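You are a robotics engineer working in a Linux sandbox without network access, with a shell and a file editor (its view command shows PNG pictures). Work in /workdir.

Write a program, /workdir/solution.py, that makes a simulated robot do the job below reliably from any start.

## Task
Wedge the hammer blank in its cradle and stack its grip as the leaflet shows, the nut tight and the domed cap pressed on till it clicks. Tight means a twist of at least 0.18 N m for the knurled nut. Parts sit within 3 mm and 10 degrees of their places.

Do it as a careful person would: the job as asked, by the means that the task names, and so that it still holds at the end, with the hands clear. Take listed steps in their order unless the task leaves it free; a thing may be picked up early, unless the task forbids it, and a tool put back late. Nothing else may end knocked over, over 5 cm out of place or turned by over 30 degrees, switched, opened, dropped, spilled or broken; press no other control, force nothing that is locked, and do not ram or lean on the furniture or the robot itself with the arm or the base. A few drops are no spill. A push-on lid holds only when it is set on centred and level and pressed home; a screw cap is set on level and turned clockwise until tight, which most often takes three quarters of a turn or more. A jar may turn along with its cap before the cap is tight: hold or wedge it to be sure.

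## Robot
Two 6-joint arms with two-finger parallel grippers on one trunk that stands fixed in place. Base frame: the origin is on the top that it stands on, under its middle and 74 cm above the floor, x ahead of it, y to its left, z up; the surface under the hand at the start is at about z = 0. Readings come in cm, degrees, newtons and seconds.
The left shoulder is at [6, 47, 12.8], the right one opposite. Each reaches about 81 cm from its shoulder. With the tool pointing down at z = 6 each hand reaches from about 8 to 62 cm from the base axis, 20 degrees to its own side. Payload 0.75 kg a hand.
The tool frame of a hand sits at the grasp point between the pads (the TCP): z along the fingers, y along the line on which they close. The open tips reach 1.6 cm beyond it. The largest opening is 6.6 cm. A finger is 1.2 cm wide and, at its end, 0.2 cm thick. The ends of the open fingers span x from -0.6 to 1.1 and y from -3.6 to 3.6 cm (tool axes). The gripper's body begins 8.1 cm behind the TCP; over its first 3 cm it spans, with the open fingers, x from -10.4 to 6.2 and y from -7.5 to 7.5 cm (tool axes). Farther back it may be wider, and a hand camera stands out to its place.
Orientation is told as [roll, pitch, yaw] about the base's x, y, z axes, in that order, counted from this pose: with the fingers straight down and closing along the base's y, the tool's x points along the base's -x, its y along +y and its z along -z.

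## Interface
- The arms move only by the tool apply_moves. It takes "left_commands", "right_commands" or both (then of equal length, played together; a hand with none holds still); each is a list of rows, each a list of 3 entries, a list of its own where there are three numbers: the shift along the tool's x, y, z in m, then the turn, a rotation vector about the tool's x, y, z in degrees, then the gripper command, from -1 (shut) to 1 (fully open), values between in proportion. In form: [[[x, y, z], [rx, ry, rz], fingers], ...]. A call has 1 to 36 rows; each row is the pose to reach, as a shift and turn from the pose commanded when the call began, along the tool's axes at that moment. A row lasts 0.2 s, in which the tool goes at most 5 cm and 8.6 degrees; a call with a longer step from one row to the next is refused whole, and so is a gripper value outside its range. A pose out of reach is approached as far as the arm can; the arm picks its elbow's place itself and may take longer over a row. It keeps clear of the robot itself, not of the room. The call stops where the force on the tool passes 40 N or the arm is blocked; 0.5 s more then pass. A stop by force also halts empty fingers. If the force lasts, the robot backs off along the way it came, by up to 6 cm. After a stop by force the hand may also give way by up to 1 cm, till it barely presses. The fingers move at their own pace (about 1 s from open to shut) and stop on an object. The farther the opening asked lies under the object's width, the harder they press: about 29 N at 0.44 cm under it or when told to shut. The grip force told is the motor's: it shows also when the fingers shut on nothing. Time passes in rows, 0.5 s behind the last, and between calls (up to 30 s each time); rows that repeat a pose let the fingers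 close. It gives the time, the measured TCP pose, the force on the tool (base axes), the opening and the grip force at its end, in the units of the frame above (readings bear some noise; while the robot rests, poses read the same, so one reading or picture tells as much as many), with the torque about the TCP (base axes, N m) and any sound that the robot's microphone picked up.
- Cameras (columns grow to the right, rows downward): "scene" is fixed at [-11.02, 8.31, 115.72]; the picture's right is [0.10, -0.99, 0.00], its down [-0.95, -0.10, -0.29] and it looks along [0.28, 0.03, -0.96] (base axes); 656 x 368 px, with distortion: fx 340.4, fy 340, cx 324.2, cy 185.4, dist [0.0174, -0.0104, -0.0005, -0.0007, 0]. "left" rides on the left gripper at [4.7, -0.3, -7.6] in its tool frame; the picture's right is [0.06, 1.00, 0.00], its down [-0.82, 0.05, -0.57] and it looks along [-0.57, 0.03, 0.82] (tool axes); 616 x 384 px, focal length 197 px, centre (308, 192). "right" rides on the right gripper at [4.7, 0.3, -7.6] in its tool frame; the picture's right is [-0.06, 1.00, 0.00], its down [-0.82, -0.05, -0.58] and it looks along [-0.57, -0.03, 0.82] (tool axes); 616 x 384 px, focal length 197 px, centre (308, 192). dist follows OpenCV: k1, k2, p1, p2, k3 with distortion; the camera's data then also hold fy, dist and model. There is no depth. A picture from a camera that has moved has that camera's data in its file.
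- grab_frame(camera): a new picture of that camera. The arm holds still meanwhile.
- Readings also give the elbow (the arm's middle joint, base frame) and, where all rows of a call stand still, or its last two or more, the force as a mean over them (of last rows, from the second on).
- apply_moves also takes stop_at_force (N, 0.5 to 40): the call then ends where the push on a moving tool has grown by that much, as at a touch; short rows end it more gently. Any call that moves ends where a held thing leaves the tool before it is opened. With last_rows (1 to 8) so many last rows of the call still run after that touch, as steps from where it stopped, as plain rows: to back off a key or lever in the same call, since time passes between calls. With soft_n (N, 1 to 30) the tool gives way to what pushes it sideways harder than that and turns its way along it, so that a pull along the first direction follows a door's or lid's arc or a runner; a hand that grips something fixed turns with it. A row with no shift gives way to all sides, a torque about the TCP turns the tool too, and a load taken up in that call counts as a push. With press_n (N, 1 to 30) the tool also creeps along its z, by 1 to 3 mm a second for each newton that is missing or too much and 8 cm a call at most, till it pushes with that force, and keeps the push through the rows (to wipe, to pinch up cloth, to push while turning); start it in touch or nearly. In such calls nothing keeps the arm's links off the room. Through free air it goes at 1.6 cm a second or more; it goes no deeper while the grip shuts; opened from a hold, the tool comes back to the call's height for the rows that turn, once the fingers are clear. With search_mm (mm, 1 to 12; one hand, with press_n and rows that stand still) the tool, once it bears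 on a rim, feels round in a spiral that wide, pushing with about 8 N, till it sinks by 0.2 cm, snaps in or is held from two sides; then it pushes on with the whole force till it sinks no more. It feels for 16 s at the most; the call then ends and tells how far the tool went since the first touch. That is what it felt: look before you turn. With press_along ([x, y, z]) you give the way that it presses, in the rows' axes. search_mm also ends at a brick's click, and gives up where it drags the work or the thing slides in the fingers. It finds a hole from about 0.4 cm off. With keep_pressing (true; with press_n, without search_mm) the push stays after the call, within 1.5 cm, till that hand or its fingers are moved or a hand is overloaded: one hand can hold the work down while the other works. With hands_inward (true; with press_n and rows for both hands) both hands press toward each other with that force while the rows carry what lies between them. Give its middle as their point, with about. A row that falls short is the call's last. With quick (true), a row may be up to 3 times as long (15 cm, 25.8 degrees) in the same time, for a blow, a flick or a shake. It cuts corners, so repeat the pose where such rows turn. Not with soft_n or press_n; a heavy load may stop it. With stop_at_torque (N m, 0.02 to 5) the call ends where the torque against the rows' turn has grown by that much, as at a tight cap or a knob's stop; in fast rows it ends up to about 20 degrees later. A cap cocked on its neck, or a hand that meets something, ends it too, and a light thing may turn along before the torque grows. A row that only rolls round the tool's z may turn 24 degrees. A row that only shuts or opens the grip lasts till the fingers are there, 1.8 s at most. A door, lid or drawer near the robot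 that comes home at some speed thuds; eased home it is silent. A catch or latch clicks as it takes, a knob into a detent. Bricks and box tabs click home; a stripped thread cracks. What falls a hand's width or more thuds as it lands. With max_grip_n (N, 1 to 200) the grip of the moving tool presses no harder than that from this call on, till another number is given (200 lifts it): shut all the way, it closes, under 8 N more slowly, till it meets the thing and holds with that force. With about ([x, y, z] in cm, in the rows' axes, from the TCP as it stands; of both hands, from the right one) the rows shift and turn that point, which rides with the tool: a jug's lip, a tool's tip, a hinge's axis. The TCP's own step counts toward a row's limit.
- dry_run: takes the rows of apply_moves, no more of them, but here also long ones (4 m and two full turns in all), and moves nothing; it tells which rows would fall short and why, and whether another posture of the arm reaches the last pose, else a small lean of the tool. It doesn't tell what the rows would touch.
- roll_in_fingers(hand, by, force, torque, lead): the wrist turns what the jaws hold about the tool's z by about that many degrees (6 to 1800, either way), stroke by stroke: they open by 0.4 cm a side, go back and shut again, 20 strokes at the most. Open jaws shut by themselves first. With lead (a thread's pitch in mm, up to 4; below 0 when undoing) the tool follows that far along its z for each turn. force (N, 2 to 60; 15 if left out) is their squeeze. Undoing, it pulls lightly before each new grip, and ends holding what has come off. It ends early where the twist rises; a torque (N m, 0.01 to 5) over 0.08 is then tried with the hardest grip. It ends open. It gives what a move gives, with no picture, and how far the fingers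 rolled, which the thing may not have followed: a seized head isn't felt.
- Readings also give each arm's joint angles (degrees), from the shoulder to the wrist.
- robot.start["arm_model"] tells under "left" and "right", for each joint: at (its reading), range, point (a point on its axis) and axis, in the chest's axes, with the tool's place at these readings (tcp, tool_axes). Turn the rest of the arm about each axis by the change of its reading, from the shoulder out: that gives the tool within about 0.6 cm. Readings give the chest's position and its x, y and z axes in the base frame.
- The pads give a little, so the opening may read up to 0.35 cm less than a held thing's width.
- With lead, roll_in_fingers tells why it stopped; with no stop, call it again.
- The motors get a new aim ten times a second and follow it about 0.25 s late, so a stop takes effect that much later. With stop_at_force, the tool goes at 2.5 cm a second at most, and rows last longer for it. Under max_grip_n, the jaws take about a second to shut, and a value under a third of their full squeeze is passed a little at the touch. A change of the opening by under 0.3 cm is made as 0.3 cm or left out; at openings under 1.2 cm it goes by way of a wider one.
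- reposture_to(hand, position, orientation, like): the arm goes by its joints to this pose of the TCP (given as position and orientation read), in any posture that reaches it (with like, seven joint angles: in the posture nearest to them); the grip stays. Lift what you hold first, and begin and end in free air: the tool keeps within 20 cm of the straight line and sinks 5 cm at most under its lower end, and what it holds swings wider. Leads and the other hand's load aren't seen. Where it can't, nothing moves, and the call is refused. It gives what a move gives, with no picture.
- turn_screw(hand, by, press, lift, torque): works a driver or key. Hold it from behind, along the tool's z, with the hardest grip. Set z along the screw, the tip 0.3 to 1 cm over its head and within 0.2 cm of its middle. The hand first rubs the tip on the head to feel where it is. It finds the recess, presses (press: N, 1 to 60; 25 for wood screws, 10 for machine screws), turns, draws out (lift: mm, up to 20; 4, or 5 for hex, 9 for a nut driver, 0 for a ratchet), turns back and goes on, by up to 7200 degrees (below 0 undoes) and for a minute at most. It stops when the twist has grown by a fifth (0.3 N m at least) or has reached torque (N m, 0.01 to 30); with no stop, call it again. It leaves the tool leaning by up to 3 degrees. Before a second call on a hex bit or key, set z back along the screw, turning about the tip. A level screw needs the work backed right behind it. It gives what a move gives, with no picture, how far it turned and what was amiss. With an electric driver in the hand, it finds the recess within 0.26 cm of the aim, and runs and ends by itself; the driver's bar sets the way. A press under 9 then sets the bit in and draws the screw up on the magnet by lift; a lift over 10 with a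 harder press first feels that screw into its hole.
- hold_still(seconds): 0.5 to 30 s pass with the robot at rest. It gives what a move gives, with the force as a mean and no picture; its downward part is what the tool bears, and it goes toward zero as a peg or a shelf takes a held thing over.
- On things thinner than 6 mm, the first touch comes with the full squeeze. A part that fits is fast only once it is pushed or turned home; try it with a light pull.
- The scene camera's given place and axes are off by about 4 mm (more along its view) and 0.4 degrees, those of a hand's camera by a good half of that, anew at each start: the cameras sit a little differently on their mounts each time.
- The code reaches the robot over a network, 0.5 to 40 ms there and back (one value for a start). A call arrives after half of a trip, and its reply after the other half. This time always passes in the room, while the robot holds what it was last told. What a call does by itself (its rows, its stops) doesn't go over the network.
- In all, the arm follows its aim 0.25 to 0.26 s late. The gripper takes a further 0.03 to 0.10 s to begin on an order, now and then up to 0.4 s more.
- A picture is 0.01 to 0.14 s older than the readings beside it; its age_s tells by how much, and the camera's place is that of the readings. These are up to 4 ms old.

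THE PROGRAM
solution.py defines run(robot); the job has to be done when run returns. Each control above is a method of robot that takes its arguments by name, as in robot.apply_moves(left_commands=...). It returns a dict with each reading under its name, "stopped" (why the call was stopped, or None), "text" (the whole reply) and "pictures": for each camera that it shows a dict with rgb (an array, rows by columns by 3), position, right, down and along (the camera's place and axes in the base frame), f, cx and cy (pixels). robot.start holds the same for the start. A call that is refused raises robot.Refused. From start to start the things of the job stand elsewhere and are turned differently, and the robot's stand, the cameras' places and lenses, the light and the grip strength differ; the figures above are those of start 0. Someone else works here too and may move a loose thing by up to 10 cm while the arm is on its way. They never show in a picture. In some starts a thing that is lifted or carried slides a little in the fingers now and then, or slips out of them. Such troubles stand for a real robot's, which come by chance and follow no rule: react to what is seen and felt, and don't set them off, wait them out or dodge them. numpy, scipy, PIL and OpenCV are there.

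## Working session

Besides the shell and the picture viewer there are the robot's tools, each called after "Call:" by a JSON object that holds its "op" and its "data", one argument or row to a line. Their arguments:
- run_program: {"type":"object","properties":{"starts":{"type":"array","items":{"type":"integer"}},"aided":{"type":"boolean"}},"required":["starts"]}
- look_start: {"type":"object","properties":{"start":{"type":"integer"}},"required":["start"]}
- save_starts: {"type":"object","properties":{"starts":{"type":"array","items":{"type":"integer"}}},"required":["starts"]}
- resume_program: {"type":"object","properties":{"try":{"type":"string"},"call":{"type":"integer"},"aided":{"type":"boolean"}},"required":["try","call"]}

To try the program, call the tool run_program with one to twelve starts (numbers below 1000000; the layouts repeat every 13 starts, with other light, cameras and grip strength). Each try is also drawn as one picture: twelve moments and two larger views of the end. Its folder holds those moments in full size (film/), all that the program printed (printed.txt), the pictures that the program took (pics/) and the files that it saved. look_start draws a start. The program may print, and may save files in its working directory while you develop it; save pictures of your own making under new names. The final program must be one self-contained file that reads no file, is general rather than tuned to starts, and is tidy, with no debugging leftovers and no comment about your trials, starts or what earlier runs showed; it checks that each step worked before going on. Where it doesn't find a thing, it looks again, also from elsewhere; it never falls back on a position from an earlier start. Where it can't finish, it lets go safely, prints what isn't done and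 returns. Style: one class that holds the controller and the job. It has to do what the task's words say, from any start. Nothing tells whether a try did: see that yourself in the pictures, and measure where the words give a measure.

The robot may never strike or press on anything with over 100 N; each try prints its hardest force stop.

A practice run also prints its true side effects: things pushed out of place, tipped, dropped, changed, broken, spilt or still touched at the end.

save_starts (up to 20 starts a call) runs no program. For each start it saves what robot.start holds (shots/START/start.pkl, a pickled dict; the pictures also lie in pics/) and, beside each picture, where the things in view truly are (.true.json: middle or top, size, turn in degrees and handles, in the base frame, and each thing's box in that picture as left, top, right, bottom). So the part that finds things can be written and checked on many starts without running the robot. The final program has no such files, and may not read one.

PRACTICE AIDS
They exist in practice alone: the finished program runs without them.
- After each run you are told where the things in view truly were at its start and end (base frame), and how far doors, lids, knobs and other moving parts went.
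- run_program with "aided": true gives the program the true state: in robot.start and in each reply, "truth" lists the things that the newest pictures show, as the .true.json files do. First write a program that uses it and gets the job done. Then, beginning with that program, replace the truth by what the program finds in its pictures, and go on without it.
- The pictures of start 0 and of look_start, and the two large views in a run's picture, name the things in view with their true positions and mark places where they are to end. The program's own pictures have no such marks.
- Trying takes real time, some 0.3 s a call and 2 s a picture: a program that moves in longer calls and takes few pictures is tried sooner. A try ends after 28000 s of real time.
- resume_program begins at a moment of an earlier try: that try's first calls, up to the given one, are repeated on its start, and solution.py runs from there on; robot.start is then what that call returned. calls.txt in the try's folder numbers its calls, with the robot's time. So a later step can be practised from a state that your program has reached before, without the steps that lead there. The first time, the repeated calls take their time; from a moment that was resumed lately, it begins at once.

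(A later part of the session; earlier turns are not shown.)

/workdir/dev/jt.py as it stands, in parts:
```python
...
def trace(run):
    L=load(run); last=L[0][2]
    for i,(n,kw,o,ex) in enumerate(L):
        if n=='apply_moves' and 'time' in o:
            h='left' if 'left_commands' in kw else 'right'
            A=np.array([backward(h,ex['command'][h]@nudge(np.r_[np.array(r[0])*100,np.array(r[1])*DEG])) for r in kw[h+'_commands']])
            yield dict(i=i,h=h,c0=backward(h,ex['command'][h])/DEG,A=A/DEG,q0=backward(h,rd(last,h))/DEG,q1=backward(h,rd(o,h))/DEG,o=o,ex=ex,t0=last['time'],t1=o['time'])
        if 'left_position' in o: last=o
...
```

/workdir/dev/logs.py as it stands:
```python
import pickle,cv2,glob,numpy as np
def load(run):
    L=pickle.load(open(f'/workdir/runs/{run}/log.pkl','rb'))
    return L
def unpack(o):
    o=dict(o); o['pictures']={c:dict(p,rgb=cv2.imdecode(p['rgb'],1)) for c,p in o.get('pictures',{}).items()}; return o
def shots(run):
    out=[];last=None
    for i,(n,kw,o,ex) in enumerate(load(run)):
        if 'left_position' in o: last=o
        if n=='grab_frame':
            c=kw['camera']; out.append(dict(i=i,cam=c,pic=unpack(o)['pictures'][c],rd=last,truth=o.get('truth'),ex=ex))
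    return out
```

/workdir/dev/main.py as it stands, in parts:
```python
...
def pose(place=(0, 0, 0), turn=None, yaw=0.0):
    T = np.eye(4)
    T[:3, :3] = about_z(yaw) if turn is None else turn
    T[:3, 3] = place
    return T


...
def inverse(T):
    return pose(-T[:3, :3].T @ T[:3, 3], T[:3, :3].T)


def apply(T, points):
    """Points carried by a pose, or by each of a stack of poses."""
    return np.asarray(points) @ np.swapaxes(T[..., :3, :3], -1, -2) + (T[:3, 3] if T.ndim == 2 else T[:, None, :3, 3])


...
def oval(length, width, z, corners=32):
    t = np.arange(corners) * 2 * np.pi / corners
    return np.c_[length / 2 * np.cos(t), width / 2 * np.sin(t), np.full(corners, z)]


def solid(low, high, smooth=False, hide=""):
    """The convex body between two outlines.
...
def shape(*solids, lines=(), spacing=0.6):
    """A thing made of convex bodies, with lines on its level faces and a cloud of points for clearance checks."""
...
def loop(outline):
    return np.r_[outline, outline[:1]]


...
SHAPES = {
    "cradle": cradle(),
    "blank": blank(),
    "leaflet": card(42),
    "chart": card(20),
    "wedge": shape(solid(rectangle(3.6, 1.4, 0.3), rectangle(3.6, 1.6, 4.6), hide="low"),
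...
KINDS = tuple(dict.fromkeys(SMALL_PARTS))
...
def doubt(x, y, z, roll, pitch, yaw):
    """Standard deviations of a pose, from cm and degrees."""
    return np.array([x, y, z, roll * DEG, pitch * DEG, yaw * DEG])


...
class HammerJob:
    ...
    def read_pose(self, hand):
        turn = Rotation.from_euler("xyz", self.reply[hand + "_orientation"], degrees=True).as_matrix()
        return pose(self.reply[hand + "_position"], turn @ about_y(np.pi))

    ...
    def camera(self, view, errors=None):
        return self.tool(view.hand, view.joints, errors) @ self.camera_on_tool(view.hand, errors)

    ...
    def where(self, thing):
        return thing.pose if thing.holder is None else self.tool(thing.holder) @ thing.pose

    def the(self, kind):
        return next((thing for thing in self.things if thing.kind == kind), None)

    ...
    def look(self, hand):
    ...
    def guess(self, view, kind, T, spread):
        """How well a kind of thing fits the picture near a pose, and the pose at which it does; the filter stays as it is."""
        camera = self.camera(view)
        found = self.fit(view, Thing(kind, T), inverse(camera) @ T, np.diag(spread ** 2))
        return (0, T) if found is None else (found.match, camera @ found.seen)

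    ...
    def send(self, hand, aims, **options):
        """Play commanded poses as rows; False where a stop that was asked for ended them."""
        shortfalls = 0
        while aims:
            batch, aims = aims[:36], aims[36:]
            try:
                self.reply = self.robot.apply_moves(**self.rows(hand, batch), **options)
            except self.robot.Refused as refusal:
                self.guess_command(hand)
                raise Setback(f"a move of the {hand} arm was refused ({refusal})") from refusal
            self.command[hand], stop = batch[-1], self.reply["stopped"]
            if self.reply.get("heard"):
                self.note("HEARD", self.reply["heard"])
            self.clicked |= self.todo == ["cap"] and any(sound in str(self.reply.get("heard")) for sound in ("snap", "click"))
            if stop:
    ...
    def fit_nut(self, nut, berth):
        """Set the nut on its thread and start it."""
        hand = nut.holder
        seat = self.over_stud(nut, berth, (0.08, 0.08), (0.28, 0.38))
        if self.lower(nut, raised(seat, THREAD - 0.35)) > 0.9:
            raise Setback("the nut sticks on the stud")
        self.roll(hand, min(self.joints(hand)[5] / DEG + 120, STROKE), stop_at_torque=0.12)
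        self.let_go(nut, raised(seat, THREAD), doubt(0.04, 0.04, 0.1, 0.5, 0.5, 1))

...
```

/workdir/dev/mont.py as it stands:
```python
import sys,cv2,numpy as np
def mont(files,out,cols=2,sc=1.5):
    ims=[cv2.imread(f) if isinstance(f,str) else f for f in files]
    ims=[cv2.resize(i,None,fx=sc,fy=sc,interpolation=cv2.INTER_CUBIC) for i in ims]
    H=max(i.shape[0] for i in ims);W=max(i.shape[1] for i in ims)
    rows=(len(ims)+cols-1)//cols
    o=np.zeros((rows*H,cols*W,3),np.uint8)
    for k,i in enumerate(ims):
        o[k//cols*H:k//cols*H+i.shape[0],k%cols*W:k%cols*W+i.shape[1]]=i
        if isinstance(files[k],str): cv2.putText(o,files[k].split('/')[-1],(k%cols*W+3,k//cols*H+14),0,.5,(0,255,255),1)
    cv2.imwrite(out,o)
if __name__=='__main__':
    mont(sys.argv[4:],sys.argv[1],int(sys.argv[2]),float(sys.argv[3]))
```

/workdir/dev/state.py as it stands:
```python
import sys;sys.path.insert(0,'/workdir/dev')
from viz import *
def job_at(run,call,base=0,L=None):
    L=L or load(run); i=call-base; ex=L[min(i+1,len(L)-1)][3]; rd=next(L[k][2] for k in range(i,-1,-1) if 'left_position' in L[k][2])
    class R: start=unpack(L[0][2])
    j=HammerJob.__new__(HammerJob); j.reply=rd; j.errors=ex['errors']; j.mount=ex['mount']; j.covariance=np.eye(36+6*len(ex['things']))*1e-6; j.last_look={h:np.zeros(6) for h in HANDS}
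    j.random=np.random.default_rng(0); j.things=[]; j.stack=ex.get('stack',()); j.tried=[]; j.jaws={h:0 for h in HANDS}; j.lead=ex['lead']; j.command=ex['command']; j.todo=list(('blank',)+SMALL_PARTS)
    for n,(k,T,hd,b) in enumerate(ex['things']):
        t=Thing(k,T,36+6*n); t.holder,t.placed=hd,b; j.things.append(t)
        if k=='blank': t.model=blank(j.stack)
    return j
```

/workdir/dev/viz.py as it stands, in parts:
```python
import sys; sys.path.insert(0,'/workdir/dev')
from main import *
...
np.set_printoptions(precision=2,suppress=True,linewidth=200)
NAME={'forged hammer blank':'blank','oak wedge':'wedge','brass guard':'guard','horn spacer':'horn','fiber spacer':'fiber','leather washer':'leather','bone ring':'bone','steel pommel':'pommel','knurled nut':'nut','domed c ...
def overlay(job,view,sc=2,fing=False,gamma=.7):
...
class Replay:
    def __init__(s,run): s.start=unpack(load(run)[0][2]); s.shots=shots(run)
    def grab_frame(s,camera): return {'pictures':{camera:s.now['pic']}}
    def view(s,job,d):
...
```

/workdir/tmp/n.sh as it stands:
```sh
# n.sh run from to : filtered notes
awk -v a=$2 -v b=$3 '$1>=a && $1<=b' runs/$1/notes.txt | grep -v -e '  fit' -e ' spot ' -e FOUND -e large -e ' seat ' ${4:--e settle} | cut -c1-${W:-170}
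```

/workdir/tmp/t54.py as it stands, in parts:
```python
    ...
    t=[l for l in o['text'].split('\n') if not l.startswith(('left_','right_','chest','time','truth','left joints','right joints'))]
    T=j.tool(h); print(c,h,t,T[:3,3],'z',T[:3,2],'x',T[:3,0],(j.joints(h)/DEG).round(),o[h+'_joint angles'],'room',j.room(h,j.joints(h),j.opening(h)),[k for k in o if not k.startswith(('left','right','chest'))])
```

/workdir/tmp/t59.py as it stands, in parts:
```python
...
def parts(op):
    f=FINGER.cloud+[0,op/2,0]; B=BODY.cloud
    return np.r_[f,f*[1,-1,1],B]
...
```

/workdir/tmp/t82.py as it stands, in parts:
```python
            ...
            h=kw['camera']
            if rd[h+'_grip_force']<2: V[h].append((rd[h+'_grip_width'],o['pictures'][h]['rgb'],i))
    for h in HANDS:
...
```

```bash
cd /workdir && cat > tmp/t101.py <<'EOF'
import sys,glob;sys.path.insert(0,'/workdir/dev')
from viz import *
for run in sorted(sum([glob.glob('runs/%s_start*'%p) for p in sys.argv[1:]],[])):
    try: L=load(run[5:])
    except Exception as e: continue
    out=[]
    def nut(i,d):
        k=i
        while 0<=k<len(L):
            if L[k][0]=='grab_frame':
                t=[t for t in L[k][2].get('truth') or [] if 'nut' in t['name']]; b=[t for t in L[k][2].get('truth') or [] if 'blank' in t['name']]
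                if t: return t[0]['yaw'],t[0]['centre'][2],(b[0]['yaw'] if b else 0)
            k+=d
        return 0,0,0
    for i,(n,kw,o,ex) in enumerate(L):
        if n=='apply_moves' and kw.get('stop_at_torque') and (kw['stop_at_torque']>.15 or o.get('stopped')):
            h='left' if 'left_commands' in kw else 'right'; p=next(L[k][2] for k in range(i-1,0,-1) if L[k][0]=='apply_moves')
            q=lambda o:o[h+'_joint angles'][-1]
            a,b=nut(i,-1),nut(i,1); w=lambda x:(x+180)%360-180
            out.append('%s%.2f hand%+.0f nut%+.0f z%.1f bl%+.0f m%.2f d%.2f'%('S' if 'asked' in str(o['stopped']) else 'L' if o['stopped'] else '-',kw['stop_at_torque'],q(o)-q(p),-w(b[0]-a[0]),b[1],w(b[2]-a[2]),o[h+'_moment'][2],np.linalg.norm(np.subtract(o[h+'_position'],p[h+'_position'])[:2]))); g=p[h+'_grip_force']
    if out: print(run[5:],'grip',g,' | '.join(out))
EOF
python tmp/t101.py 036 037 038 042 047
```

```text
042_start78 grip 32.6 S0.10 hand-49 nut+48 z17.9 bl+1 m-0.23 d0.01 | -0.23 hand-40 nut+39 z17.8 bl-1 m0.27 d0.04 | S0.23 hand-10 nut+10 z17.8 bl+2 m-0.24 d0.01 | S0.23 hand-11 nut+2 z17.8 bl+0 m-0.27 d0.02
042_start79 grip 26.4 S0.10 hand+45 nut+37 z17.9 bl+2 m-0.26 d0.06 | -0.23 hand+40 nut+35 z17.9 bl-2 m0.18 d0.06 | S0.23 hand+16 nut+8 z17.8 bl+0 m-0.12 d0.08 | S0.23 hand+20 nut+1 z17.8 bl+1 m-0.12 d0.09
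042_start80 grip 22.9 S0.10 hand-52 nut+54 z17.9 bl+2 m-0.10 d0.06 | -0.23 hand-40 nut+36 z17.8 bl-2 m0.21 d0.04 | S0.23 hand-17 nut+8 z17.8 bl+0 m-0.20 d0.02 | S0.23 hand-26 nut+6 z17.8 bl+1 m-0.13 d0.04
042_start81 grip 19.6 S0.10 hand+238 nut-124 z17.9 bl+2 m-0.20 d0.23 | -0.23 hand+40 nut+17 z17.9 bl-2 m0.21 d0.14 | -0.23 hand+39 nut+21 z17.8 bl+0 m0.14 d0.08 | -0.23 hand+39 nut+3 z17.8 bl+0 m0.09 d0.20 | -0.23 hand+39 nut-1 z17.8 bl+1 m0.15 d0.14 | S0.21 hand+29 nut+5 z17.8 bl+1 m-0.20 d0.04 | S0.21 hand+6 nut+1 z17.8 bl-1 m-0.12 d0.08
042_start82 grip 33.1 S0.10 hand+34 nut+33 z17.9 bl+2 m-0.22 d0.04 | -0.23 hand+40 nut+38 z17.8 bl-2 m0.23 d0.04 | S0.23 hand+14 nut+5 z17.8 bl+2 m-0.16 d0.04 | S0.23 hand+19 nut+4 z17.8 bl-1 m-0.24 d0.03
042_start83 grip 32.8 S0.10 hand+237 nut-132 z17.9 bl+2 m-0.25 d0.11 | -0.23 hand+39 nut+25 z17.9 bl-2 m0.23 d0.07 | S0.23 hand+27 nut+17 z17.8 bl+1 m-0.28 d0.06 | S0.23 hand+5 nut+6 z17.8 bl+0 m-0.27 d0.04
042_start84 grip 33.0 S0.10 hand+85 nut+79 z17.9 bl+2 m-0.27 d0.10 | -0.23 hand+40 nut+28 z17.8 bl-2 m0.23 d0.02 | S0.23 hand+12 nut+2 z17.8 bl+2 m-0.32 d0.04 | S0.23 hand+17 nut+4 z17.8 bl+0 m-0.32 d0.04
042_start85 grip 33.4 S0.10 hand+251 nut-120 z17.9 bl+2 m-0.25 d0.06 | S0.23 hand+39 nut+39 z17.8 bl-2 m-0.24 d0.02 | S0.23 hand+16 nut+8 z17.8 bl+1 m-0.21 d0.05
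042_start86 grip 33.2 S0.10 hand+56 nut+56 z17.9 bl+2 m-0.24 d0.05 | -0.23 hand+41 nut+27 z17.8 bl-2 m0.23 d0.06 | S0.23 hand+30 nut+21 z17.8 bl+1 m-0.23 d0.10 | S0.23 hand+4 nut+4 z17.8 bl+1 m-0.20 d0.04
042_start87 grip 23.3 S0.10 hand-231 nut-124 z17.9 bl+2 m-0.26 d0.12 | -0.23 hand-40 nut+27 z17.9 bl-2 m0.27 d0.08 | -0.23 hand-39 nut-0 z17.9 bl+1 m0.02 d0.24 | -0.23 hand-39 nut-0 z17.9 bl+0 m0.06 d0.25 | -0.23 hand-39 nut+6 z17.8 bl+0 m0.13 d0.17 | -0.21 hand-39 nut-0 z17.8 bl+0 m0.09 d0.20 | S0.21 hand-14 nut+2 z17.8 bl-1 m-0.13 d0.07 | S0.20 hand-16 nut-0 z17.8 bl+0 m-0.08 d0.10
047_start111 grip 33.3 S0.10 hand+25 nut+25 z17.9 bl+1 m-0.26 d0.03 | -0.23 hand+40 nut+40 z17.8 bl-1 m0.30 d0.02 | S0.23 hand+10 nut+1 z17.8 bl+2 m-0.29 d0.08 | S0.23 hand+15 nut+4 z17.8 bl+0 m-0.30 d0.02
047_start112 grip 33.1 S0.10 hand+47 nut+39 z17.9 bl+2 m-0.26 d0.04 | S0.23 hand+40 nut+33 z17.8 bl-2 m0.02 d0.08 | S0.23 hand+10 nut+1 z17.8 bl+2 m-0.31 d0.12
047_start113 grip 14.7 S0.10 hand-249 nut-119 z17.9 bl+2 m-0.29 d0.07 | S0.23 hand-26 nut+26 z17.8 bl-2 m-0.15 d0.02 | L0.23 hand-40 nut-0 z18.2 bl+1 m0.11 d0.26 | -0.23 hand-1 nut-0 z18.2 bl+1 m0.10 d0.01
047_start114 grip 33.1 S0.10 hand+29 nut+22 z17.9 bl+2 m-0.25 d0.14 | -0.23 hand+40 nut+23 z17.9 bl-2 m0.22 d0.02 | S0.23 hand+32 nut+23 z17.8 bl+0 m-0.23 d0.08 | S0.23 hand+5 nut+2 z17.8 bl+2 m-0.24 d0.01
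047_start115 grip 32.6 S0.10 hand+39 nut+32 z17.9 bl+2 m-0.20 d0.06 | -0.23 hand+40 nut+40 z17.9 bl-2 m0.23 d0.04 | -0.23 hand+39 nut+30 z17.8 bl+0 m0.33 d0.05 | S0.23 hand+9 nut-0 z17.8 bl+1 m-0.25 d0.22 | L0.23 hand+33 nut-0 z17.8 bl+0 m0.06 d0.01 | -0.23 hand+6 nut-0 z17.8 bl+0 m0.10 d0.15 | S0.21 hand+9 nut-0 z17.8 bl+0 m-0.18 d0.01
047_start116 grip 32.5 S0.10 hand+303 nut-56 z17.8 bl+1 m-0.15 d0.25 | S0.23 hand+27 nut+16 z17.8 bl+0 m-0.19 d0.02 | S0.23 hand+5 nut+7 z17.8 bl+1 m-0.33 d0.04
047_start117 grip 22.7 S0.10 hand-255 nut-103 z17.9 bl+2 m-0.21 d0.09 | S0.23 hand-33 nut+29 z17.8 bl-1 m-0.10 d0.01 | -0.23 hand-39 nut+5 z17.8 bl+0 m0.00 d0.23 | -0.23 hand-39 nut-0 z17.8 bl+0 m0.04 d0.12 | -0.23 hand-40 nut+1 z17.8 bl+0 m0.00 d0.16 | S0.21 hand-12 nut+1 z17.8 bl-1 m-0.11 d0.04
047_start118 grip 33.7 S0.10 hand+230 nut-126 z17.9 bl+1 m-0.24 d0.09 | S0.23 hand+30 nut+26 z17.8 bl-1 m-0.19 d0.07 | S0.23 hand+6 nut+7 z17.8 bl+1 m-0.36 d0.02
047_start119 grip 29.9 S0.10 hand-241 nut-111 z17.9 bl+1 m-0.23 d0.20 | -0.23 hand-39 nut+26 z17.8 bl-1 m0.23 d0.06 | S0.23 hand-23 nut+13 z17.8 bl+1 m-0.17 d0.01 | S0.23 hand-31 nut+6 z17.8 bl+0 m-0.18 d0.04
047_start120 grip 25.9 S0.10 hand+225 nut-136 z17.9 bl+2 m-0.25 d0.05 | S0.23 hand+37 nut+34 z17.8 bl-2 m-0.14 d0.11 | S0.23 hand+9 nut+4 z17.8 bl+1 m-0.23 d0.05
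```

```bash
cd /workdir && RAW=1 python dev/pics.py 047_start113 2 1.2 all 458-458 475-475 477-477 486-486; python - <<'EOF'
import sys;sys.path.insert(0,'/workdir/dev')
from viz import *
for run in ('047_start114','047_start118','047_start115','047_start117'):
  L=load(run)
  for i,(n,kw,o,ex) in enumerate(L):
    if n=='apply_moves' and (kw.get('stop_at_torque') or 0)>.15:
        h='left' if 'left_commands' in kw else 'right'; p=L[i-1][2]
        print(run,i,[round(r[1][2]) for r in kw[h+'_commands']],str(o['stopped'])[:20],round(o[h+'_joint angles'][-1]-p[h+'_joint angles'][-1],1),round(o['time']-p['time'],1))
EOF
```

```text
047_start114 470 [2, 7, 14, 21, 27, 34, 39, 41, 41, 41] None 40.2 4.1
047_start114 478 [3, 8, 16, 23, 31, 36, 39, 39, 39] stopped in row 6 (ri 32.3 3.3
047_start114 483 [2, 7, 13, 20, 27, 34, 38, 40, 40, 40] stopped in row 3 (ri 4.8 1.2
047_start118 522 [2, 7, 13, 20, 27, 33, 38, 40, 40, 40] stopped in row 7 (ri 30.1 3.0
047_start118 527 [2, 7, 13, 20, 27, 34, 38, 40, 40, 40] stopped in row 4 (ri 6.5 1.2
047_start115 465 [2, 7, 14, 21, 27, 34, 39, 41, 41, 41] None 40.2 5.0
047_start115 473 [3, 8, 16, 24, 31, 37, 39, 39, 39] None 38.6 4.4
047_start115 480 [3, 8, 16, 23, 31, 37, 39, 39, 39] stopped in row 4 (ri 9.4 1.3
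047_start115 488 [3, 8, 16, 24, 32, 37, 40, 40, 40] stopped in row 6 (ri 33.3 2.0
047_start115 489 [4, 7, 7, 7] None 6.4 1.4
047_start115 496 [3, 8, 16, 24, 32, 37, 40, 40, 40] stopped in row 3 (ri 8.6 1.4
047_start117 400 [3, 8, 16, 24, 32, 37, 40, 40, 40] stopped in row 6 (le -33.3 3.3
047_start117 405 [3, 8, 16, 24, 32, 37, 40, 40, 40] None -38.9 3.1
047_start117 413 [3, 8, 16, 24, 32, 37, 40, 40, 40] None -39.3 3.5
047_start117 420 [3, 8, 16, 24, 32, 37, 40, 40, 40] None -39.5 3.5
047_start117 426 [3, 8, 16, 24, 32, 37, 40, 40, 40] stopped in row 4 (le -12.3 1.6
```

View /workdir/tmp/a.png

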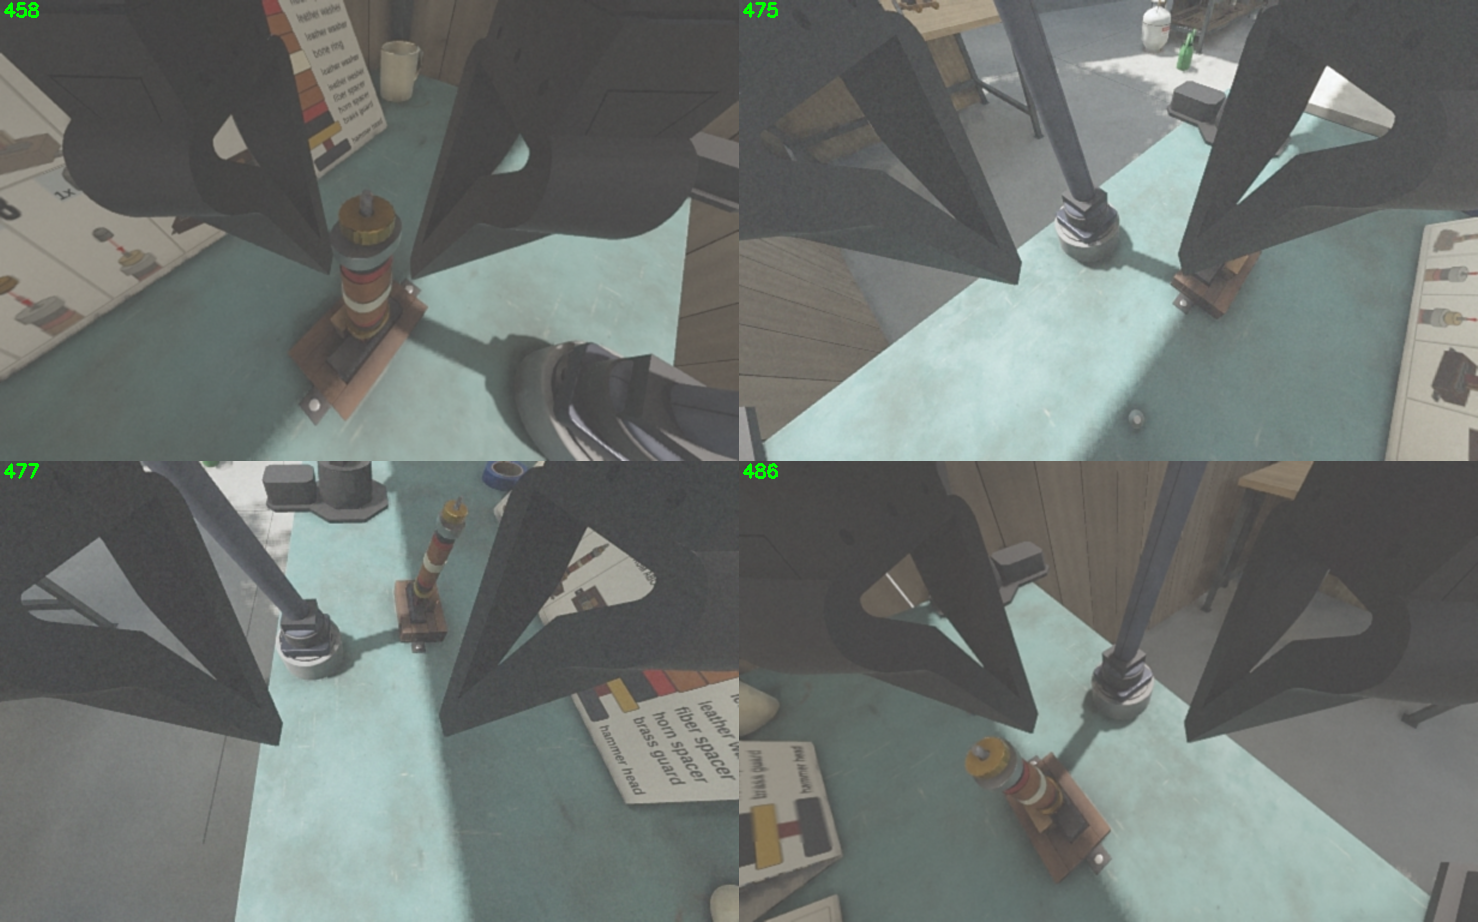

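```bash
cd /workdir && cat > tmp/t102.py <<'EOF'
import sys,glob,re;sys.path.insert(0,'/workdir/dev')
from viz import *
for run in sorted(sum([glob.glob('runs/%s_start*'%p) for p in sys.argv[1:]],[])):
    L=load(run[5:]); tops=[]; parts=[]
    conf={int(l.split()[0]):l.split()[3] for l in open(run+'/notes.txt') if ' confirm ' in l}
    for i,(n,kw,o,ex) in enumerate(L):
        T={k:(P,pl) for k,P,h,pl in ex.get('things',[]) if pl or k=='cradle'}
        if 'blank' in T:
            d=apply(T['blank'][0],(0,0,18.85))-apply(T['cradle'][0],(0,0,19.65)); tops.append(np.linalg.norm(d[:2]))
        if i-1 in conf and conf[i-1]=='cap' and 'cap' in T: parts.append(apply(inverse(T['cradle'][0]),T['cap'][0][:3,3]).round(2))
    print(run[5:],'top miss med %.2f max %.2f'%(np.median(tops),max(tops)),parts)
EOF
python tmp/t102.py 042 047; W=200 sh tmp/n.sh 047_start116 290 380 | grep -v -e ready -e " down " -e deep -e lowered | head -30; grep -n -e "SETBACK" -e FOUND -e "seat nut" runs/047_start116/notes.txt | cut -c1-260
```

```text
042_start78 top miss med 0.05 max 0.14 [array([-0.07, -0.  , 18.73])]
042_start79 top miss med 0.08 max 1.21 [array([ 0.03, -0.08, 18.88])]
042_start80 top miss med 0.08 max 0.18 [array([ 0.11, -0.06, 18.86])]
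042_start81 top miss med 0.09 max 0.17 [array([-0.12,  0.04, 18.86])]
042_start82 top miss med 0.07 max 0.18 [array([ 0.05,  0.03, 18.77])]
042_start83 top miss med 0.10 max 0.30 [array([ 0.07,  0.06, 18.87])]
042_start84 top miss med 0.07 max 0.13 [array([-0.  ,  0.07, 18.93])]
042_start85 top miss med 0.08 max 0.15 [array([ 0.07,  0.11, 18.87])]
042_start86 top miss med 0.10 max 0.17 [array([ 0.03,  0.01, 18.72])]
042_start87 top miss med 0.10 max 0.17 [array([ 0.01, -0.02, 18.76])]
047_start111 top miss med 0.06 max 0.16 [array([ 0.07,  0.06, 18.91])]
047_start112 top miss med 0.10 max 0.13 [array([ 0.06, -0.05, 18.84])]
047_start113 top miss med 0.11 max 0.34 []
047_start114 top miss med 0.09 max 0.26 [array([-0.08, -0.05, 18.82])]
047_start115 top miss med 0.06 max 0.13 [array([ 0.07,  0.07, 18.84])]
047_start116 top miss med 0.09 max 0.15 [array([-0.07, -0.03, 18.96])]
047_start117 top miss med 0.06 max 0.12 [array([ 0.06, -0.04, 18.82])]
047_start118 top miss med 0.07 max 0.13 [array([-0.04, -0.07, 18.88])]
047_start119 top miss med 0.05 max 0.13 [array([ 0.06, -0.02, 18.84])]
047_start120 top miss med 0.07 max 0.27 [array([-0.18,  0.09, 18.96])]
301 630s trip bone right berth 0.63
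303 637s recognise bone 3.26 [-0.89  3.83  1.34 -0.27  1.86  3.07  2.7   0.88  0.2 ]
309 646s SETBACK the fingers met something beside the bone
362 793s CHECKPOINT 07bone
364 824s trip bone right berth 1.35
366 831s recognise bone 4.08 [-0.85  3.74  2.27  0.62  1.72  3.71  3.49  1.36  1.23]
372 840s width bone 2.79 2.95
81:30 61s FOUND cradle(17.7,-2.2) leaflet(38.5,8.9) chart(31.4,-26.8) blank(33.1,21.6) wedge(31.1,-11.3) guard(-0.3,-28.1) horn(8.7,7.6) horn(9.5,-34.8) fiber(15.6,-19.0) fiber(19.6,28.6) leather(2.1,11.4) leather(8.1,24.8) leather(7.7,-29.1) leather(8.4,-18.4
332:216 389s SETBACK the bone is not where it was
385:246 456s FOUND cradle(17.9,-2.2) leaflet(38.5,8.9) chart(31.4,-26.8) blank*(17.8,-2.2) wedge*(19.8,-2.2) bone(-2.5,30.0) leather(8.2,24.7) leather(7.9,-29.1) fiber(19.7,28.5) horn(9.6,-34.9) pommel(14.7,26.5) cap(21.9,-25.7) MISSING 1
440:270 542s FOUND cradle(17.9,-2.2) leaflet(38.5,8.9) chart(31.4,-26.8) blank*(17.8,-2.2) wedge*(19.8,-2.2) bone(-2.5,30.0) leather(8.2,24.7) leather(7.9,-29.2) fiber(19.7,28.5) horn(9.7,-34.9) pommel(14.7,26.5) cap(21.9,-25.7) MISSING 1
474:309 646s SETBACK the fingers met something beside the bone
531:338 707s FOUND cradle(17.9,-2.2) leaflet(38.5,8.9) chart(31.4,-26.8) blank*(17.8,-2.2) wedge*(19.8,-2.2) bone(9.8,11.8) leather(8.2,24.7) leather(7.9,-29.1) fiber(19.7,28.5) horn(9.6,-34.9) pommel(14.7,26.5) cap(21.9,-25.7) MISSING 1
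590:362 793s FOUND cradle(17.9,-2.2) leaflet(38.5,8.9) chart(31.4,-26.8) blank*(17.8,-2.2) wedge*(19.8,-2.2) bone(9.8,11.8) leather(8.2,24.7) leather(7.9,-29.2) fiber(19.7,28.5) horn(9.6,-34.9) pommel(14.7,26.5) cap(21.9,-25.7) MISSING 1
791:525 1104s SETBACK the nut was not found
804:554 1164s seat nut [-5.6  -4.63 -1.15 -1.94 -4.25 -2.36 -0.4   0.42  0.19 -4.47  0.79  0.53]
820:554 1164s FOUND cradle(17.9,-2.2) leaflet(38.5,8.9) chart(31.4,-26.8) blank*(17.8,-2.1) wedge*(19.8,-2.2) nut(21.7,-13.7) cap(21.9,-25.7) MISSING 0
```

```bash
cd /workdir && grep -e "spot \[ *2[12]\.[0-9]* -1[34]" runs/047_start116/notes.txt | cut -c1-160; awk '$1>=205 && $1<=216 || $1>=272 && $1<=310' runs/047_start116/notes.txt | grep -v -e "fit cradle" -e "fit leather" -e "fit fiber" -e "fit pommel" | cut -c1-170; grep -n "SLID blank" runs/04[27]*/notes.txt | cut -c1-150; RAW=1 python dev/pics.py 047_start116 3 0.85 all 216-216 274-274 303-303 306-309 16-16 14-14
```

```text
30 61s spot [ 21.75 -13.65   0.  ] 0.32318038 3 [-1.3   5.21 -1.44 -0.75  0.89 -0.33 -0.72  4.11 -4.93]
270 542s spot [ 21.75 -13.65   0.  ] 0.32758832 3 [-0.95  5.04 -1.3  -0.8   0.49 -0.57 -0.76  3.71 -4.48]
270 542s spot [ 21.75 -13.65   0.  ] 0.32757875 3 [-1.64  5.02 -1.32 -0.73  0.66 -0.64 -0.66  3.74 -4.48]
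362 793s spot [ 21.75 -13.65   0.  ] 0.32946286 3 [-0.43  4.63 -1.28 -0.7   0.84 -0.97 -0.72  3.96 -4.38]
362 793s spot [ 21.75 -13.65   0.  ] 0.32946038 3 [-1.28  4.26 -1.23 -0.73  0.8  -0.85 -1.21  3.95 -4.39]
205 368s down [ 0.09 -0.06 -0.36]
206 370s deep [-0.07  0.02 -0.83]
207 374s lowered 0.34
208 375s lowered 0.29
211 379s confirm leather True [-0.    0.01  0.  ] [([8.4, 25.0, 0.6], -111.0, [3.4, 2.7, 1.1]), ([18.0, -2.1, 9.5], -93.0, [3.4, 2.7, 1.1]), ([8.0, -28.9, 0.6], -120.0, [
211 379s CHECKPOINT 07bone
213 380s trip bone left berth 0.82
216 389s   fit bone 0.14 76 15 [0.89 0.71 0.08] [ 0.04 -0.03  0.42]
216 389s SETBACK the bone is not where it was
280 582s trip bone left bench 0.54
283 593s   fit bone 0.78 96 2 [-0.08 -0.08  0.14] [-0.01  0.    1.64]
283 593s recognise bone 6.80 [-1.22  4.81  2.36  1.14  1.88  6.9   6.2   1.56  1.74]
284 597s settle [ 0.04 -0.04  0.18] 0.34 [-0.09 -0.39 -0.09 -0.11  0.35  0.34]
285 597s   fit bone 0.72 114 2 [ 0.02 -0.09  0.11] [-0.05  0.02  0.26]
286 598s settle [0.03 0.17 0.07] 0.60 [ 0.21 -0.15 -0.08  0.19 -0.09 -0.39]
287 599s settle [-0.04 -0.15 -0.17] 0.77 [-0.16  0.46  0.04 -0.16 -0.01  0.48]
288 601s settle [ 0.07  0.03 -0.03] 0.13 [-0.03  0.09 -0.03 -0.01 -0.18 -0.05]
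289 602s width bone 3.47 3.60
291 604s   fit bone 0.75 105 1 [ 0.01 -0.1   0.13] [-0.7  -0.36 -0.73]
294 613s   fit bone 0.78 104 0 [-0.   -0.02  0.02] [ 0.06 -0.15 -0.74]
301 630s trip bone right berth 0.63
303 637s   fit bone 0.65 111 1 [-0.11  0.02  0.14] [-0.01 -0.09  0.83]
303 637s recognise bone 3.26 [-0.89  3.83  1.34 -0.27  1.86  3.07  2.7   0.88  0.2 ]
304 640s settle [ 0.2  -0.23 -0.03] 0.51 [ 0.19 -0.53  1.04  0.03 -0.46 -0.34]
305 641s settle [-0.24 -0.01  0.61] 0.94 [ 0.03 -0.51 -0.13  0.01 -0.23  0.42]
306 642s settle [0.1  0.01 0.39] 0.40 [-0.04 -0.41  0.01  0.04  0.47 -0.44]
307 642s   fit bone 0.69 121 5 [-0.09  0.04  0.08] [ 0.   -0.01 -0.74]
309 646s SETBACK the fingers met something beside the bone
runs/042_start79/notes.txt:538:362 658s SLID blank 0.45 0.71 [-0.07 -0.05  0.06] [ 0.6  -3.56 -0.42]
runs/042_start79/notes.txt:663:450 861s SLID blank 0.32 0.67 [ 0.05 -0.05 -0.1 ] [-0.66  3.49  2.56]
runs/042_start83/notes.txt:538:340 595s SLID blank 0.74 0.88 [0.23 0.09 0.01] [ 0.3   0.01 -0.91]
runs/047_start113/notes.txt:162:88 200s SLID blank 0.60 0.73 [0.2  0.14 0.03] [0.09 0.23 2.35]
```

View /workdir/tmp/a.png

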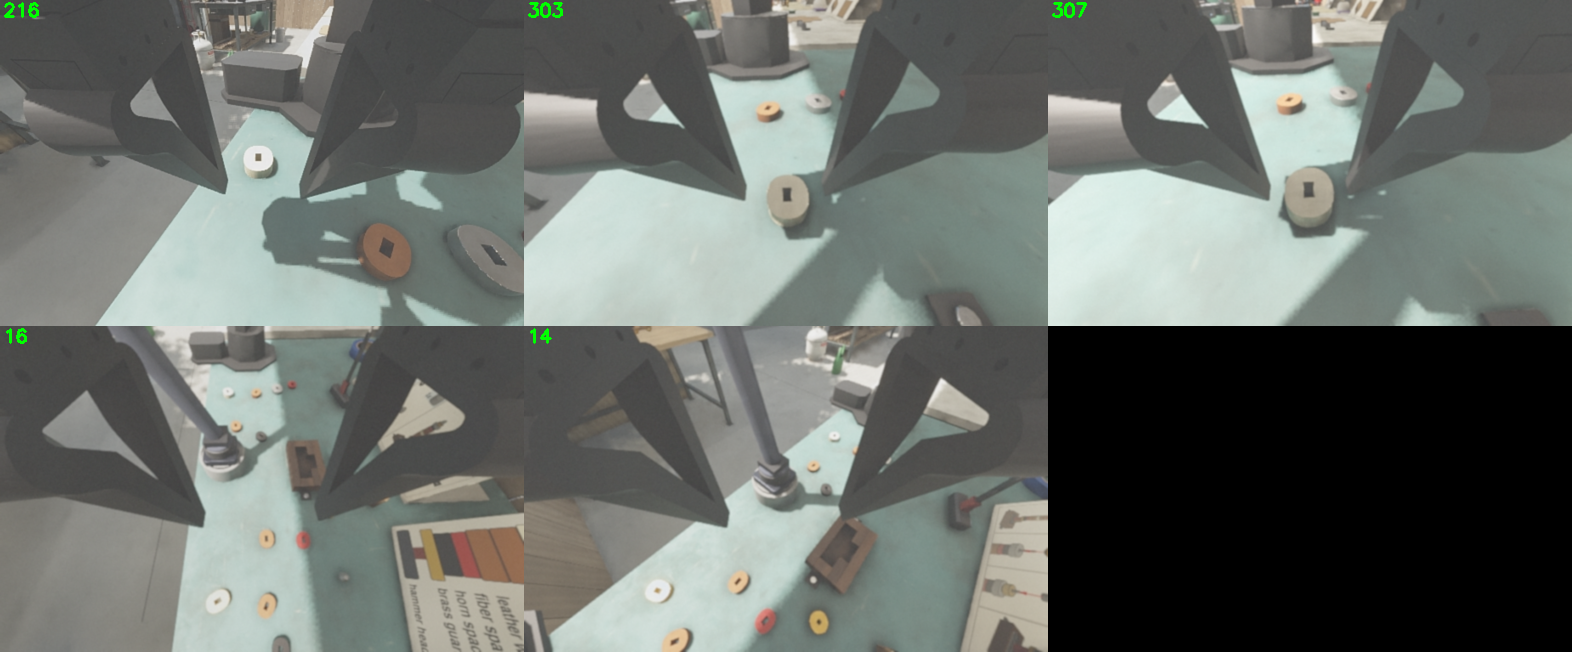

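```bash
cd /workdir && cat > tmp/t103.py <<'EOF'
import sys,glob,re;sys.path.insert(0,'/workdir/dev')
from viz import *
NAME={'forged hammer blank':'blank','oak wedge':'wedge','brass guard':'guard','horn spacer':'horn','fiber spacer':'fiber','leather washer':'leather','bone ring':'bone','steel pommel':'pommel','knurled nut':'nut','domed cap':'cap'}
R={k:[] for k in KINDS}; F=[]
for run in sorted(sum([glob.glob('runs/%s_start*'%p) for p in sys.argv[1:]],[])):
    L=load(run[5:]); T={}
    for n,kw,o,ex in L[:30]:
        for t in o.get('truth') or []:
            if NAME.get(t['name']) in KINDS: T[t['name'],round(t['centre'][0]),round(t['centre'][1])]=t
    seen=set()
    for l in open(run+'/notes.txt'):
        if 'FOUND' in l: break
        if ' spot ' in l:
            a,b=re.findall(r'\[([^\]]*)\]',l); p=np.array(a.split(),float); m=np.array(b.split(),float)
            t=min(T.values(),key=lambda t:np.linalg.norm(p[:2]-t['centre'][:2]))
            if np.linalg.norm(p[:2]-t['centre'][:2])<2:
                k=KINDS.index(NAME[t['name']]); o=np.where(np.arange(9)==k,-9,m); R[KINDS[k]].append((m[k],m[k]-o.max(),KINDS[o.argmax()],run[5:]))
            else: F.append((m.max(),KINDS[m.argmax()],run[5:],p[:2].tolist()))
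for k,v in R.items():
    print(k,'median %.1f'%np.median([x[0] for x in v]),'low',['%.1f %s'%(x[0],x[3][9:]) for x in sorted(v)[:4]],'margin',['%.1f %s %s'%(x[1],x[2],x[3][9:]) for x in sorted(v,key=lambda x:x[1])[:4]])
print('false',sorted(F)[::-1][:6])
EOF
python tmp/t103.py 042; python tmp/t103.py 045 046 047
```

```text
wedge median 8.5 low ['7.9 87', '8.0 82', '8.1 81', '8.3 80'] margin ['6.1 guard 83', '6.1 leather 79', '6.1 leather 82', '6.4 leather 87']
guard median 6.6 low ['5.3 87', '5.4 86', '5.7 82', '6.6 78'] margin ['-1.1 pommel 86', '3.6 nut 87', '4.2 nut 78', '4.2 nut 82']
horn median 7.1 low ['5.6 82', '5.9 86', '6.0 78', '6.3 79'] margin ['1.0 leather 86', '1.6 fiber 82', '1.7 leather 87', '1.9 leather 78']
fiber median 8.1 low ['7.1 87', '7.3 80', '7.5 85', '7.6 81'] margin ['4.7 horn 81', '4.7 leather 80', '4.9 horn 80', '5.2 horn 81']
leather median 8.4 low ['5.3 82', '7.1 86', '7.2 87', '7.3 80'] margin ['1.7 guard 82', '4.0 guard 86', '4.2 guard 87', '4.4 guard 84']
bone median 7.8 low ['6.0 86', '6.2 82', '6.4 87', '6.8 81'] margin ['-0.0 guard 82', '0.5 pommel 87', '0.6 pommel 86', '0.9 pommel 81']
pommel median 8.0 low ['7.5 80', '7.6 87', '7.8 81', '7.9 82'] margin ['2.2 guard 81', '2.5 guard 78', '2.6 guard 87', '2.7 bone 86']
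nut median 6.5 low ['5.2 87', '6.3 80', '6.3 82', '6.5 86'] margin ['1.0 guard 86', '1.1 guard 87', '1.6 guard 78', '1.7 guard 80']
cap median 7.7 low ['6.9 82', '7.1 79', '7.1 85', '7.5 86'] margin ['3.7 horn 87', '4.1 horn 84', '4.1 horn 86', '4.1 horn 80']
false [(np.float64(5.12), 'cap', '042_start87', [39.45, -53.55]), (np.float64(3.68), 'cap', '042_start79', [40.8, -49.95]), (np.float64(3.48), 'horn', '042_start84', [20.4, -9.6]), (np.float64(3.38), 'horn', '042_start83', [19.95, -9.45]), (np.float64(3.36), 'horn', '042_start83', [15.45, 4.95]), (np.float64(3.2), 'cap', '042_start84', [41.7, -46.95])]
wedge median 8.7 low ['7.3 114', '7.7 101', '7.8 88', '7.9 116'] margin ['5.2 guard 88', '5.5 guard 101', '5.7 guard 114', '5.8 leather 93']
guard median 6.7 low ['5.7 117', '5.7 93', '6.1 119', '6.1 116'] margin ['-0.6 pommel 117', '-0.0 pommel 116', '0.9 pommel 101', '2.2 pommel 102']
horn median 6.8 low ['4.7 93', '4.7 101', '5.0 102', '5.1 116'] margin ['0.3 nut 116', '0.6 bone 116', '0.6 bone 102', '0.6 fiber 93']
fiber median 8.1 low ['6.7 89', '6.8 102', '7.2 118', '7.4 94'] margin ['3.2 leather 102', '4.3 horn 116', '4.6 horn 120', '5.0 horn 103']
leather median 8.3 low ['6.3 116', '6.3 116', '6.7 116', '6.7 116'] margin ['0.6 guard 116', '1.9 guard 116', '2.1 guard 116', '2.9 guard 116']
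bone median 7.8 low ['5.7 102', '6.3 101', '6.5 117', '6.5 116'] margin ['-0.0 guard 101', '0.1 guard 102', '0.2 pommel 113', '0.3 guard 117']
pommel median 8.2 low ['7.3 119', '7.5 116', '7.6 93', '7.7 94'] margin ['1.6 guard 116', '2.0 guard 91', '2.1 guard 120', '2.2 guard 94']
nut median 5.6 low ['4.1 116', '4.4 119', '4.7 93', '5.1 114'] margin ['-1.1 guard 116', '0.1 guard 103', '0.1 guard 101', '0.2 guard 119']
cap median 7.7 low ['4.4 114', '6.5 116', '6.6 92', '6.7 112'] margin ['1.8 horn 116', '1.8 nut 114', '3.9 horn 91', '4.0 horn 103']
false [(np.float64(4.37), 'cap', '047_start113', [20.7, 15.0]), (np.float64(4.31), 'horn', '046_start96', [15.45, 4.95]), (np.float64(4.23), 'cap', '046_start102', [6.3, 35.1]), (np.float64(4.2), 'cap', '046_start93', [15.75, 10.05]), (np.float64(4.15), 'horn', '047_start111', [15.75, -9.3]), (np.float64(3.93), 'cap', '046_start98', [-0.3, 36.75])]
```

```bash
cd /workdir && grep -n '"nut"' tmp/src_042/a_geometry.py | head -4; cat dev/offline.py | head -60; cat dev/surv.py | head -40; cat tmp/t90.py
```

```text
209:    return shape(disc(kind), lines=[loop(oval(0.72, 0.72, height, 16) if kind == "nut" else rectangle(1.2, 0.7, height))])
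252:         "bone": (3.6, 2.95, 1.2), "pommel": (4.0, 3.2, 1.0), "nut": (2.64, 2.64, 1.2)}
267:SMALL_PARTS = ("wedge", *GRIP, "nut", "cap")
269:ROUND = ("nut", "cap")
import sys;sys.path.insert(0,'/workdir/dev')
from viz import *
import pickle,json,glob,time
PX={0:((70,86),(281,87),(303,106),(401,130),(234,176)),1:((132,81),(342,78),(380,116),(480,109),(283,183)),2:((82,103),(293,95),(340,114),(439,128),(267,181)),3:((112,71),(328,73),(383,130),(473,90),(287,176)),4:((78,93),(288,89),(333,91),(428,65),(268,170)),5:((120,62),(330,97),(354,107),(448,139),(288,178)),6:((112,100),(320,122),(348,88),(445,110),(291,177)),7:((122,68),(333,85),(393,97),(487,63),(291,173)),8:((105,101),(315,106),(347,129),(447,126),(264,201)),9:((70,64),(283,66),(303,69),(404,64),(236,177)),10:((103,124),(313,122),(332,118),(432,123),(288,175)),11:((72,83),(284,62),(302,76),(403,65),(256,177)),12:((124,71),(336,73),(363,100),(460,120),(283,172))}
def truth_pose(t):
    k=NAME[t['name']]; c=np.array(t['centre'],float); y=t['yaw']*DEG
    if k in CARDS: return pose((c[0],c[1],0),yaw=y+np.pi/2)@pose((-9.65,0,0))
    return pose((c[0],c[1],0),yaw=y)
def layout(s,cls=HammerJob):
    class R: start=pickle.load(open(f'/workdir/shots/{s}/start.pkl','rb'))
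    j=cls(R); P=[55-np.array(p[::-1])/5 for p in PX[s%13]]
    for k,a,b in (('leaflet',P[0],P[1]),('chart',P[2],P[3])):
        d=a-b; j.add_thing(k,pose((*(a+b)/2,0),yaw=np.arctan2(d[1],d[0])-np.pi/2),lying(.1,1))
    j.add_thing('cradle',pose((P[4][0]-1.2,P[4][1],0),yaw=-np.pi/2),lying(.1,1))
    T={}
    for f in glob.glob(f'/workdir/shots/{s}/pics/*.true.json'):
        for t in json.load(open(f))['things']: T[(t['name'],tuple(t['centre']))]=t
    for t in T.values():
        if NAME.get(t['name']) not in (None,)+CARDS: j.add_thing(NAME[t['name']],truth_pose(t),lying(.1,1))
    return j
def setpose(j,h,T):
    j.reply=dict(j.reply); j.reply[h+'_position']=T[:3,3]; j.reply[h+'_orientation']=Rotation.from_matrix(T[:3,:3]@about_y(np.pi).T).as_euler('xyz',degrees=True)
def tilt(g): z=g.pose[:3,2]; x=g.pose[:3,0]; return round(np.degrees(np.arctan2(-x[2],-z[2])))
def stub(j):
    class R:
        Refused=RuntimeError
        def dry_run(s,**k): return {'text':'ok'}
    j.robot=R()
    def sj(h,o): j.jaws[h]=o; j.reply=dict(j.reply); j.reply[h+'_grip_width']=o
    j.set_jaws=sj; j.make_way=lambda h: setpose(j,HANDS[h=='left'],HOME[HANDS[h=='left']])
    return j
import sys;sys.path.insert(0,'/workdir/dev')
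from viz import *
import glob,os,time
RUNS=['006_start0','006_start4','006_start6','006_start9']+sorted(os.path.basename(p) for p in glob.glob('/workdir/runs/023_*'))
def truths(run):
    T={}
    for n,kw,o,ex in load(run):
        for t in o.get('truth') or []:
            if t['name'] in NAME: T[(t['name'],tuple(np.round(t['centre'])))]=t
    return [(NAME[t['name']],truth_pose(t)) for t in T.values()]
def truth_pose(t):
    k=NAME[t['name']]; c=np.array(t['centre'],float); y=t['yaw']*DEG
    if k in CARDS: return pose((c[0],c[1],0),yaw=y+np.pi/2)@pose((-9.65,0,0))
    return pose((c[0],c[1],0),yaw=y)
def calibrated(run,cls=HammerJob):
    R=Replay(run); j=cls(R); V=[]; done=set(); S=[d for d in R.shots if d['cam']!='scene']
    home=[d for d in S if abs(d['rd'][d['cam']+'_position'][1])>33 and d['rd'][d['cam']+'_position'][0]>24]
    S=[d for d in S if not any(d is e for e in home)]
    for d in S:
        v=R.view(j,d); V.append(v)
        if v.hand not in done:
            if j.find_cradle(v): done.add(v.hand)
        else: j.observe(v,j.the('cradle'))
    for d in home: V.append(R.view(j,d)); j.observe(V[-1],j.the('cradle'))
    return j,V
import sys,glob;sys.path.insert(0,'/workdir/dev')
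from state import *
from collections import defaultdict
NAME={'forged hammer blank':'blank','oak wedge':'wedge','brass guard':'guard','horn spacer':'horn','fiber spacer':'fiber','leather washer':'leather','bone ring':'bone','steel pommel':'pommel','knurled nut':'nut','domed cap':'cap'}
np.set_printoptions(precision=2,suppress=True,linewidth=200)
ALL=defaultdict(list)
for run in sorted(glob.glob('runs/%s_*'%sys.argv[1])):
    run=run[5:]; L=load(run); R=defaultdict(list)
    for i,(n,kw,o,ex) in enumerate(L[:-1]):
        if n!='grab_frame' or 'truth' not in o: continue
        th=L[i+1][3].get('things',[])
        held=[t for t in th if t[2]==kw['camera'] and t[0] in KINDS and t[0]!='wedge']
        if not held: continue
        j=job_at(run,i,L=L); t=j.held(kw['camera']); b=j.the('blank')
        W=j.where(t); c=apply(W,t.model.middle); tip=apply(b.pose,(0,0,STUD_Z))
        if np.linalg.norm(c-tip)>2.2: continue
        tb=[x for x in o['truth'] if NAME.get(x['name'])=='blank']; tt=[x for x in o['truth'] if NAME.get(x['name'])==t.kind and x['centre'][2]>19]
        if not tb or not tt: continue
        ttip=np.array([*tb[0]['centre'][:2],19.65]); tc=np.array(tt[0]['centre'])
        A=about_z(heading(j.tool(kw['camera'])))
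        e=((c-tip)-(tc-ttip))@A
        R[t.kind].append(np.r_[e,((c-tc)@A)[2],tip[2]-19.65,np.degrees(np.arcsin(W[:3,2]@A[:,0])),HANDS.index(kw['camera']),t.pose[:3,3]])
    print(run)
    for k,v in R.items():
        v=np.array(v); ALL[k].append(v[0]); 
        if k in sys.argv[2:]: print('  ',k,len(v),v[0],v.mean(0))
for k,v in ALL.items(): v=np.array(v); print(k,len(v),v.mean(0)[:5],v.std(0)[:5])
```

```bash
cd /workdir && cat > tmp/t104.py <<'EOF'
import sys,glob;sys.path.insert(0,'/workdir/dev')
from state import *
import main
def view_of(j,L,i):
    n,kw,o,ex=L[i]; h=kw['camera']
    class R:
        def grab_frame(s,camera): return unpack(o)
    j.robot=R(); j.reply=next(L[k][2] for k in range(i,-1,-1) if 'left_position' in L[k][2]); return j.look(h)
if __name__=='__main__':
  M={'%.2f %.2f %.2f h%.2f'%(d,a,b,h):shape(solid(oval(d,d,a),oval(d,d,b),True),lines=[loop(oval(h,h,1.2,16))]) for d,a,b,h in ((2.55,.05,1.15,.76),(2.64,0,1.2,.72),(2.55,0,1.2,.76),(2.6,0,1.2,.76),(2.6,.05,1.15,.76),(2.6,0,1.2,.66),(2.7,0,1.2,.72),(2.6,0,1.15,.72))}
  out=[];out2=[]
  for run in sorted(glob.glob('runs/047_*')+glob.glob('runs/042_*')):
    run=run[5:]; L=load(run); j=job_at(run,31,L=L); nut=j.the('nut'); j.things.remove(nut); r=[]
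    for i in range(31):
        if L[i][0]=='grab_frame':
            v=view_of(j,L,i); p=apply(inverse(j.camera(v)),nut.pose[:3,3])
            if p[2]<5 or np.linalg.norm(p)>42: continue
            row=[]
            for m in M.values():
                SHAPES['nut']=m; row.append(np.mean([j.guess(v,'nut',nut.pose,doubt(.15,.15,.08,.5,.5,6))[0] for _ in range(3)]))
            if max(row)>.3: r.append(row)
    out.append(np.mean(r,0))
    i=next(int(l.split()[0]) for l in open('runs/'+run+'/notes.txt') if 'recognise nut' in l); j=job_at(run,i,L=L); nut=j.the('nut'); j.things.remove(nut); v=view_of(j,L,i); row=[]
    for m in M.values():
        SHAPES['nut']=m; row.append(np.mean([j.guess(v,'nut',nut.pose,doubt(.15,.15,.08,.5,.5,6))[0] for _ in range(3)]))
    out2.append(row)
  for k,a,b,c,d in zip(M,np.mean(out,0),np.min(out,0),np.mean(out2,0),np.min(out2,0)): print(k,'far %.3f min %.3f  close %.3f min %.3f'%(a,b,c,d))
EOF
python tmp/t104.py
```

```text
2.55 0.05 1.15 h0.76 far 0.725 min 0.677  close 0.691 min 0.574
2.64 0.00 1.20 h0.72 far 0.794 min 0.619  close 0.773 min 0.569
2.55 0.00 1.20 h0.76 far 0.722 min 0.675  close 0.694 min 0.568
2.60 0.00 1.20 h0.76 far 0.760 min 0.711  close 0.725 min 0.561
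2.60 0.05 1.15 h0.76 far 0.766 min 0.713  close 0.731 min 0.542
2.60 0.00 1.20 h0.66 far 0.810 min 0.754  close 0.764 min 0.576
2.70 0.00 1.20 h0.72 far 0.796 min 0.713  close 0.773 min 0.513
2.60 0.00 1.15 h0.72 far 0.783 min 0.732  close 0.747 min 0.576
```

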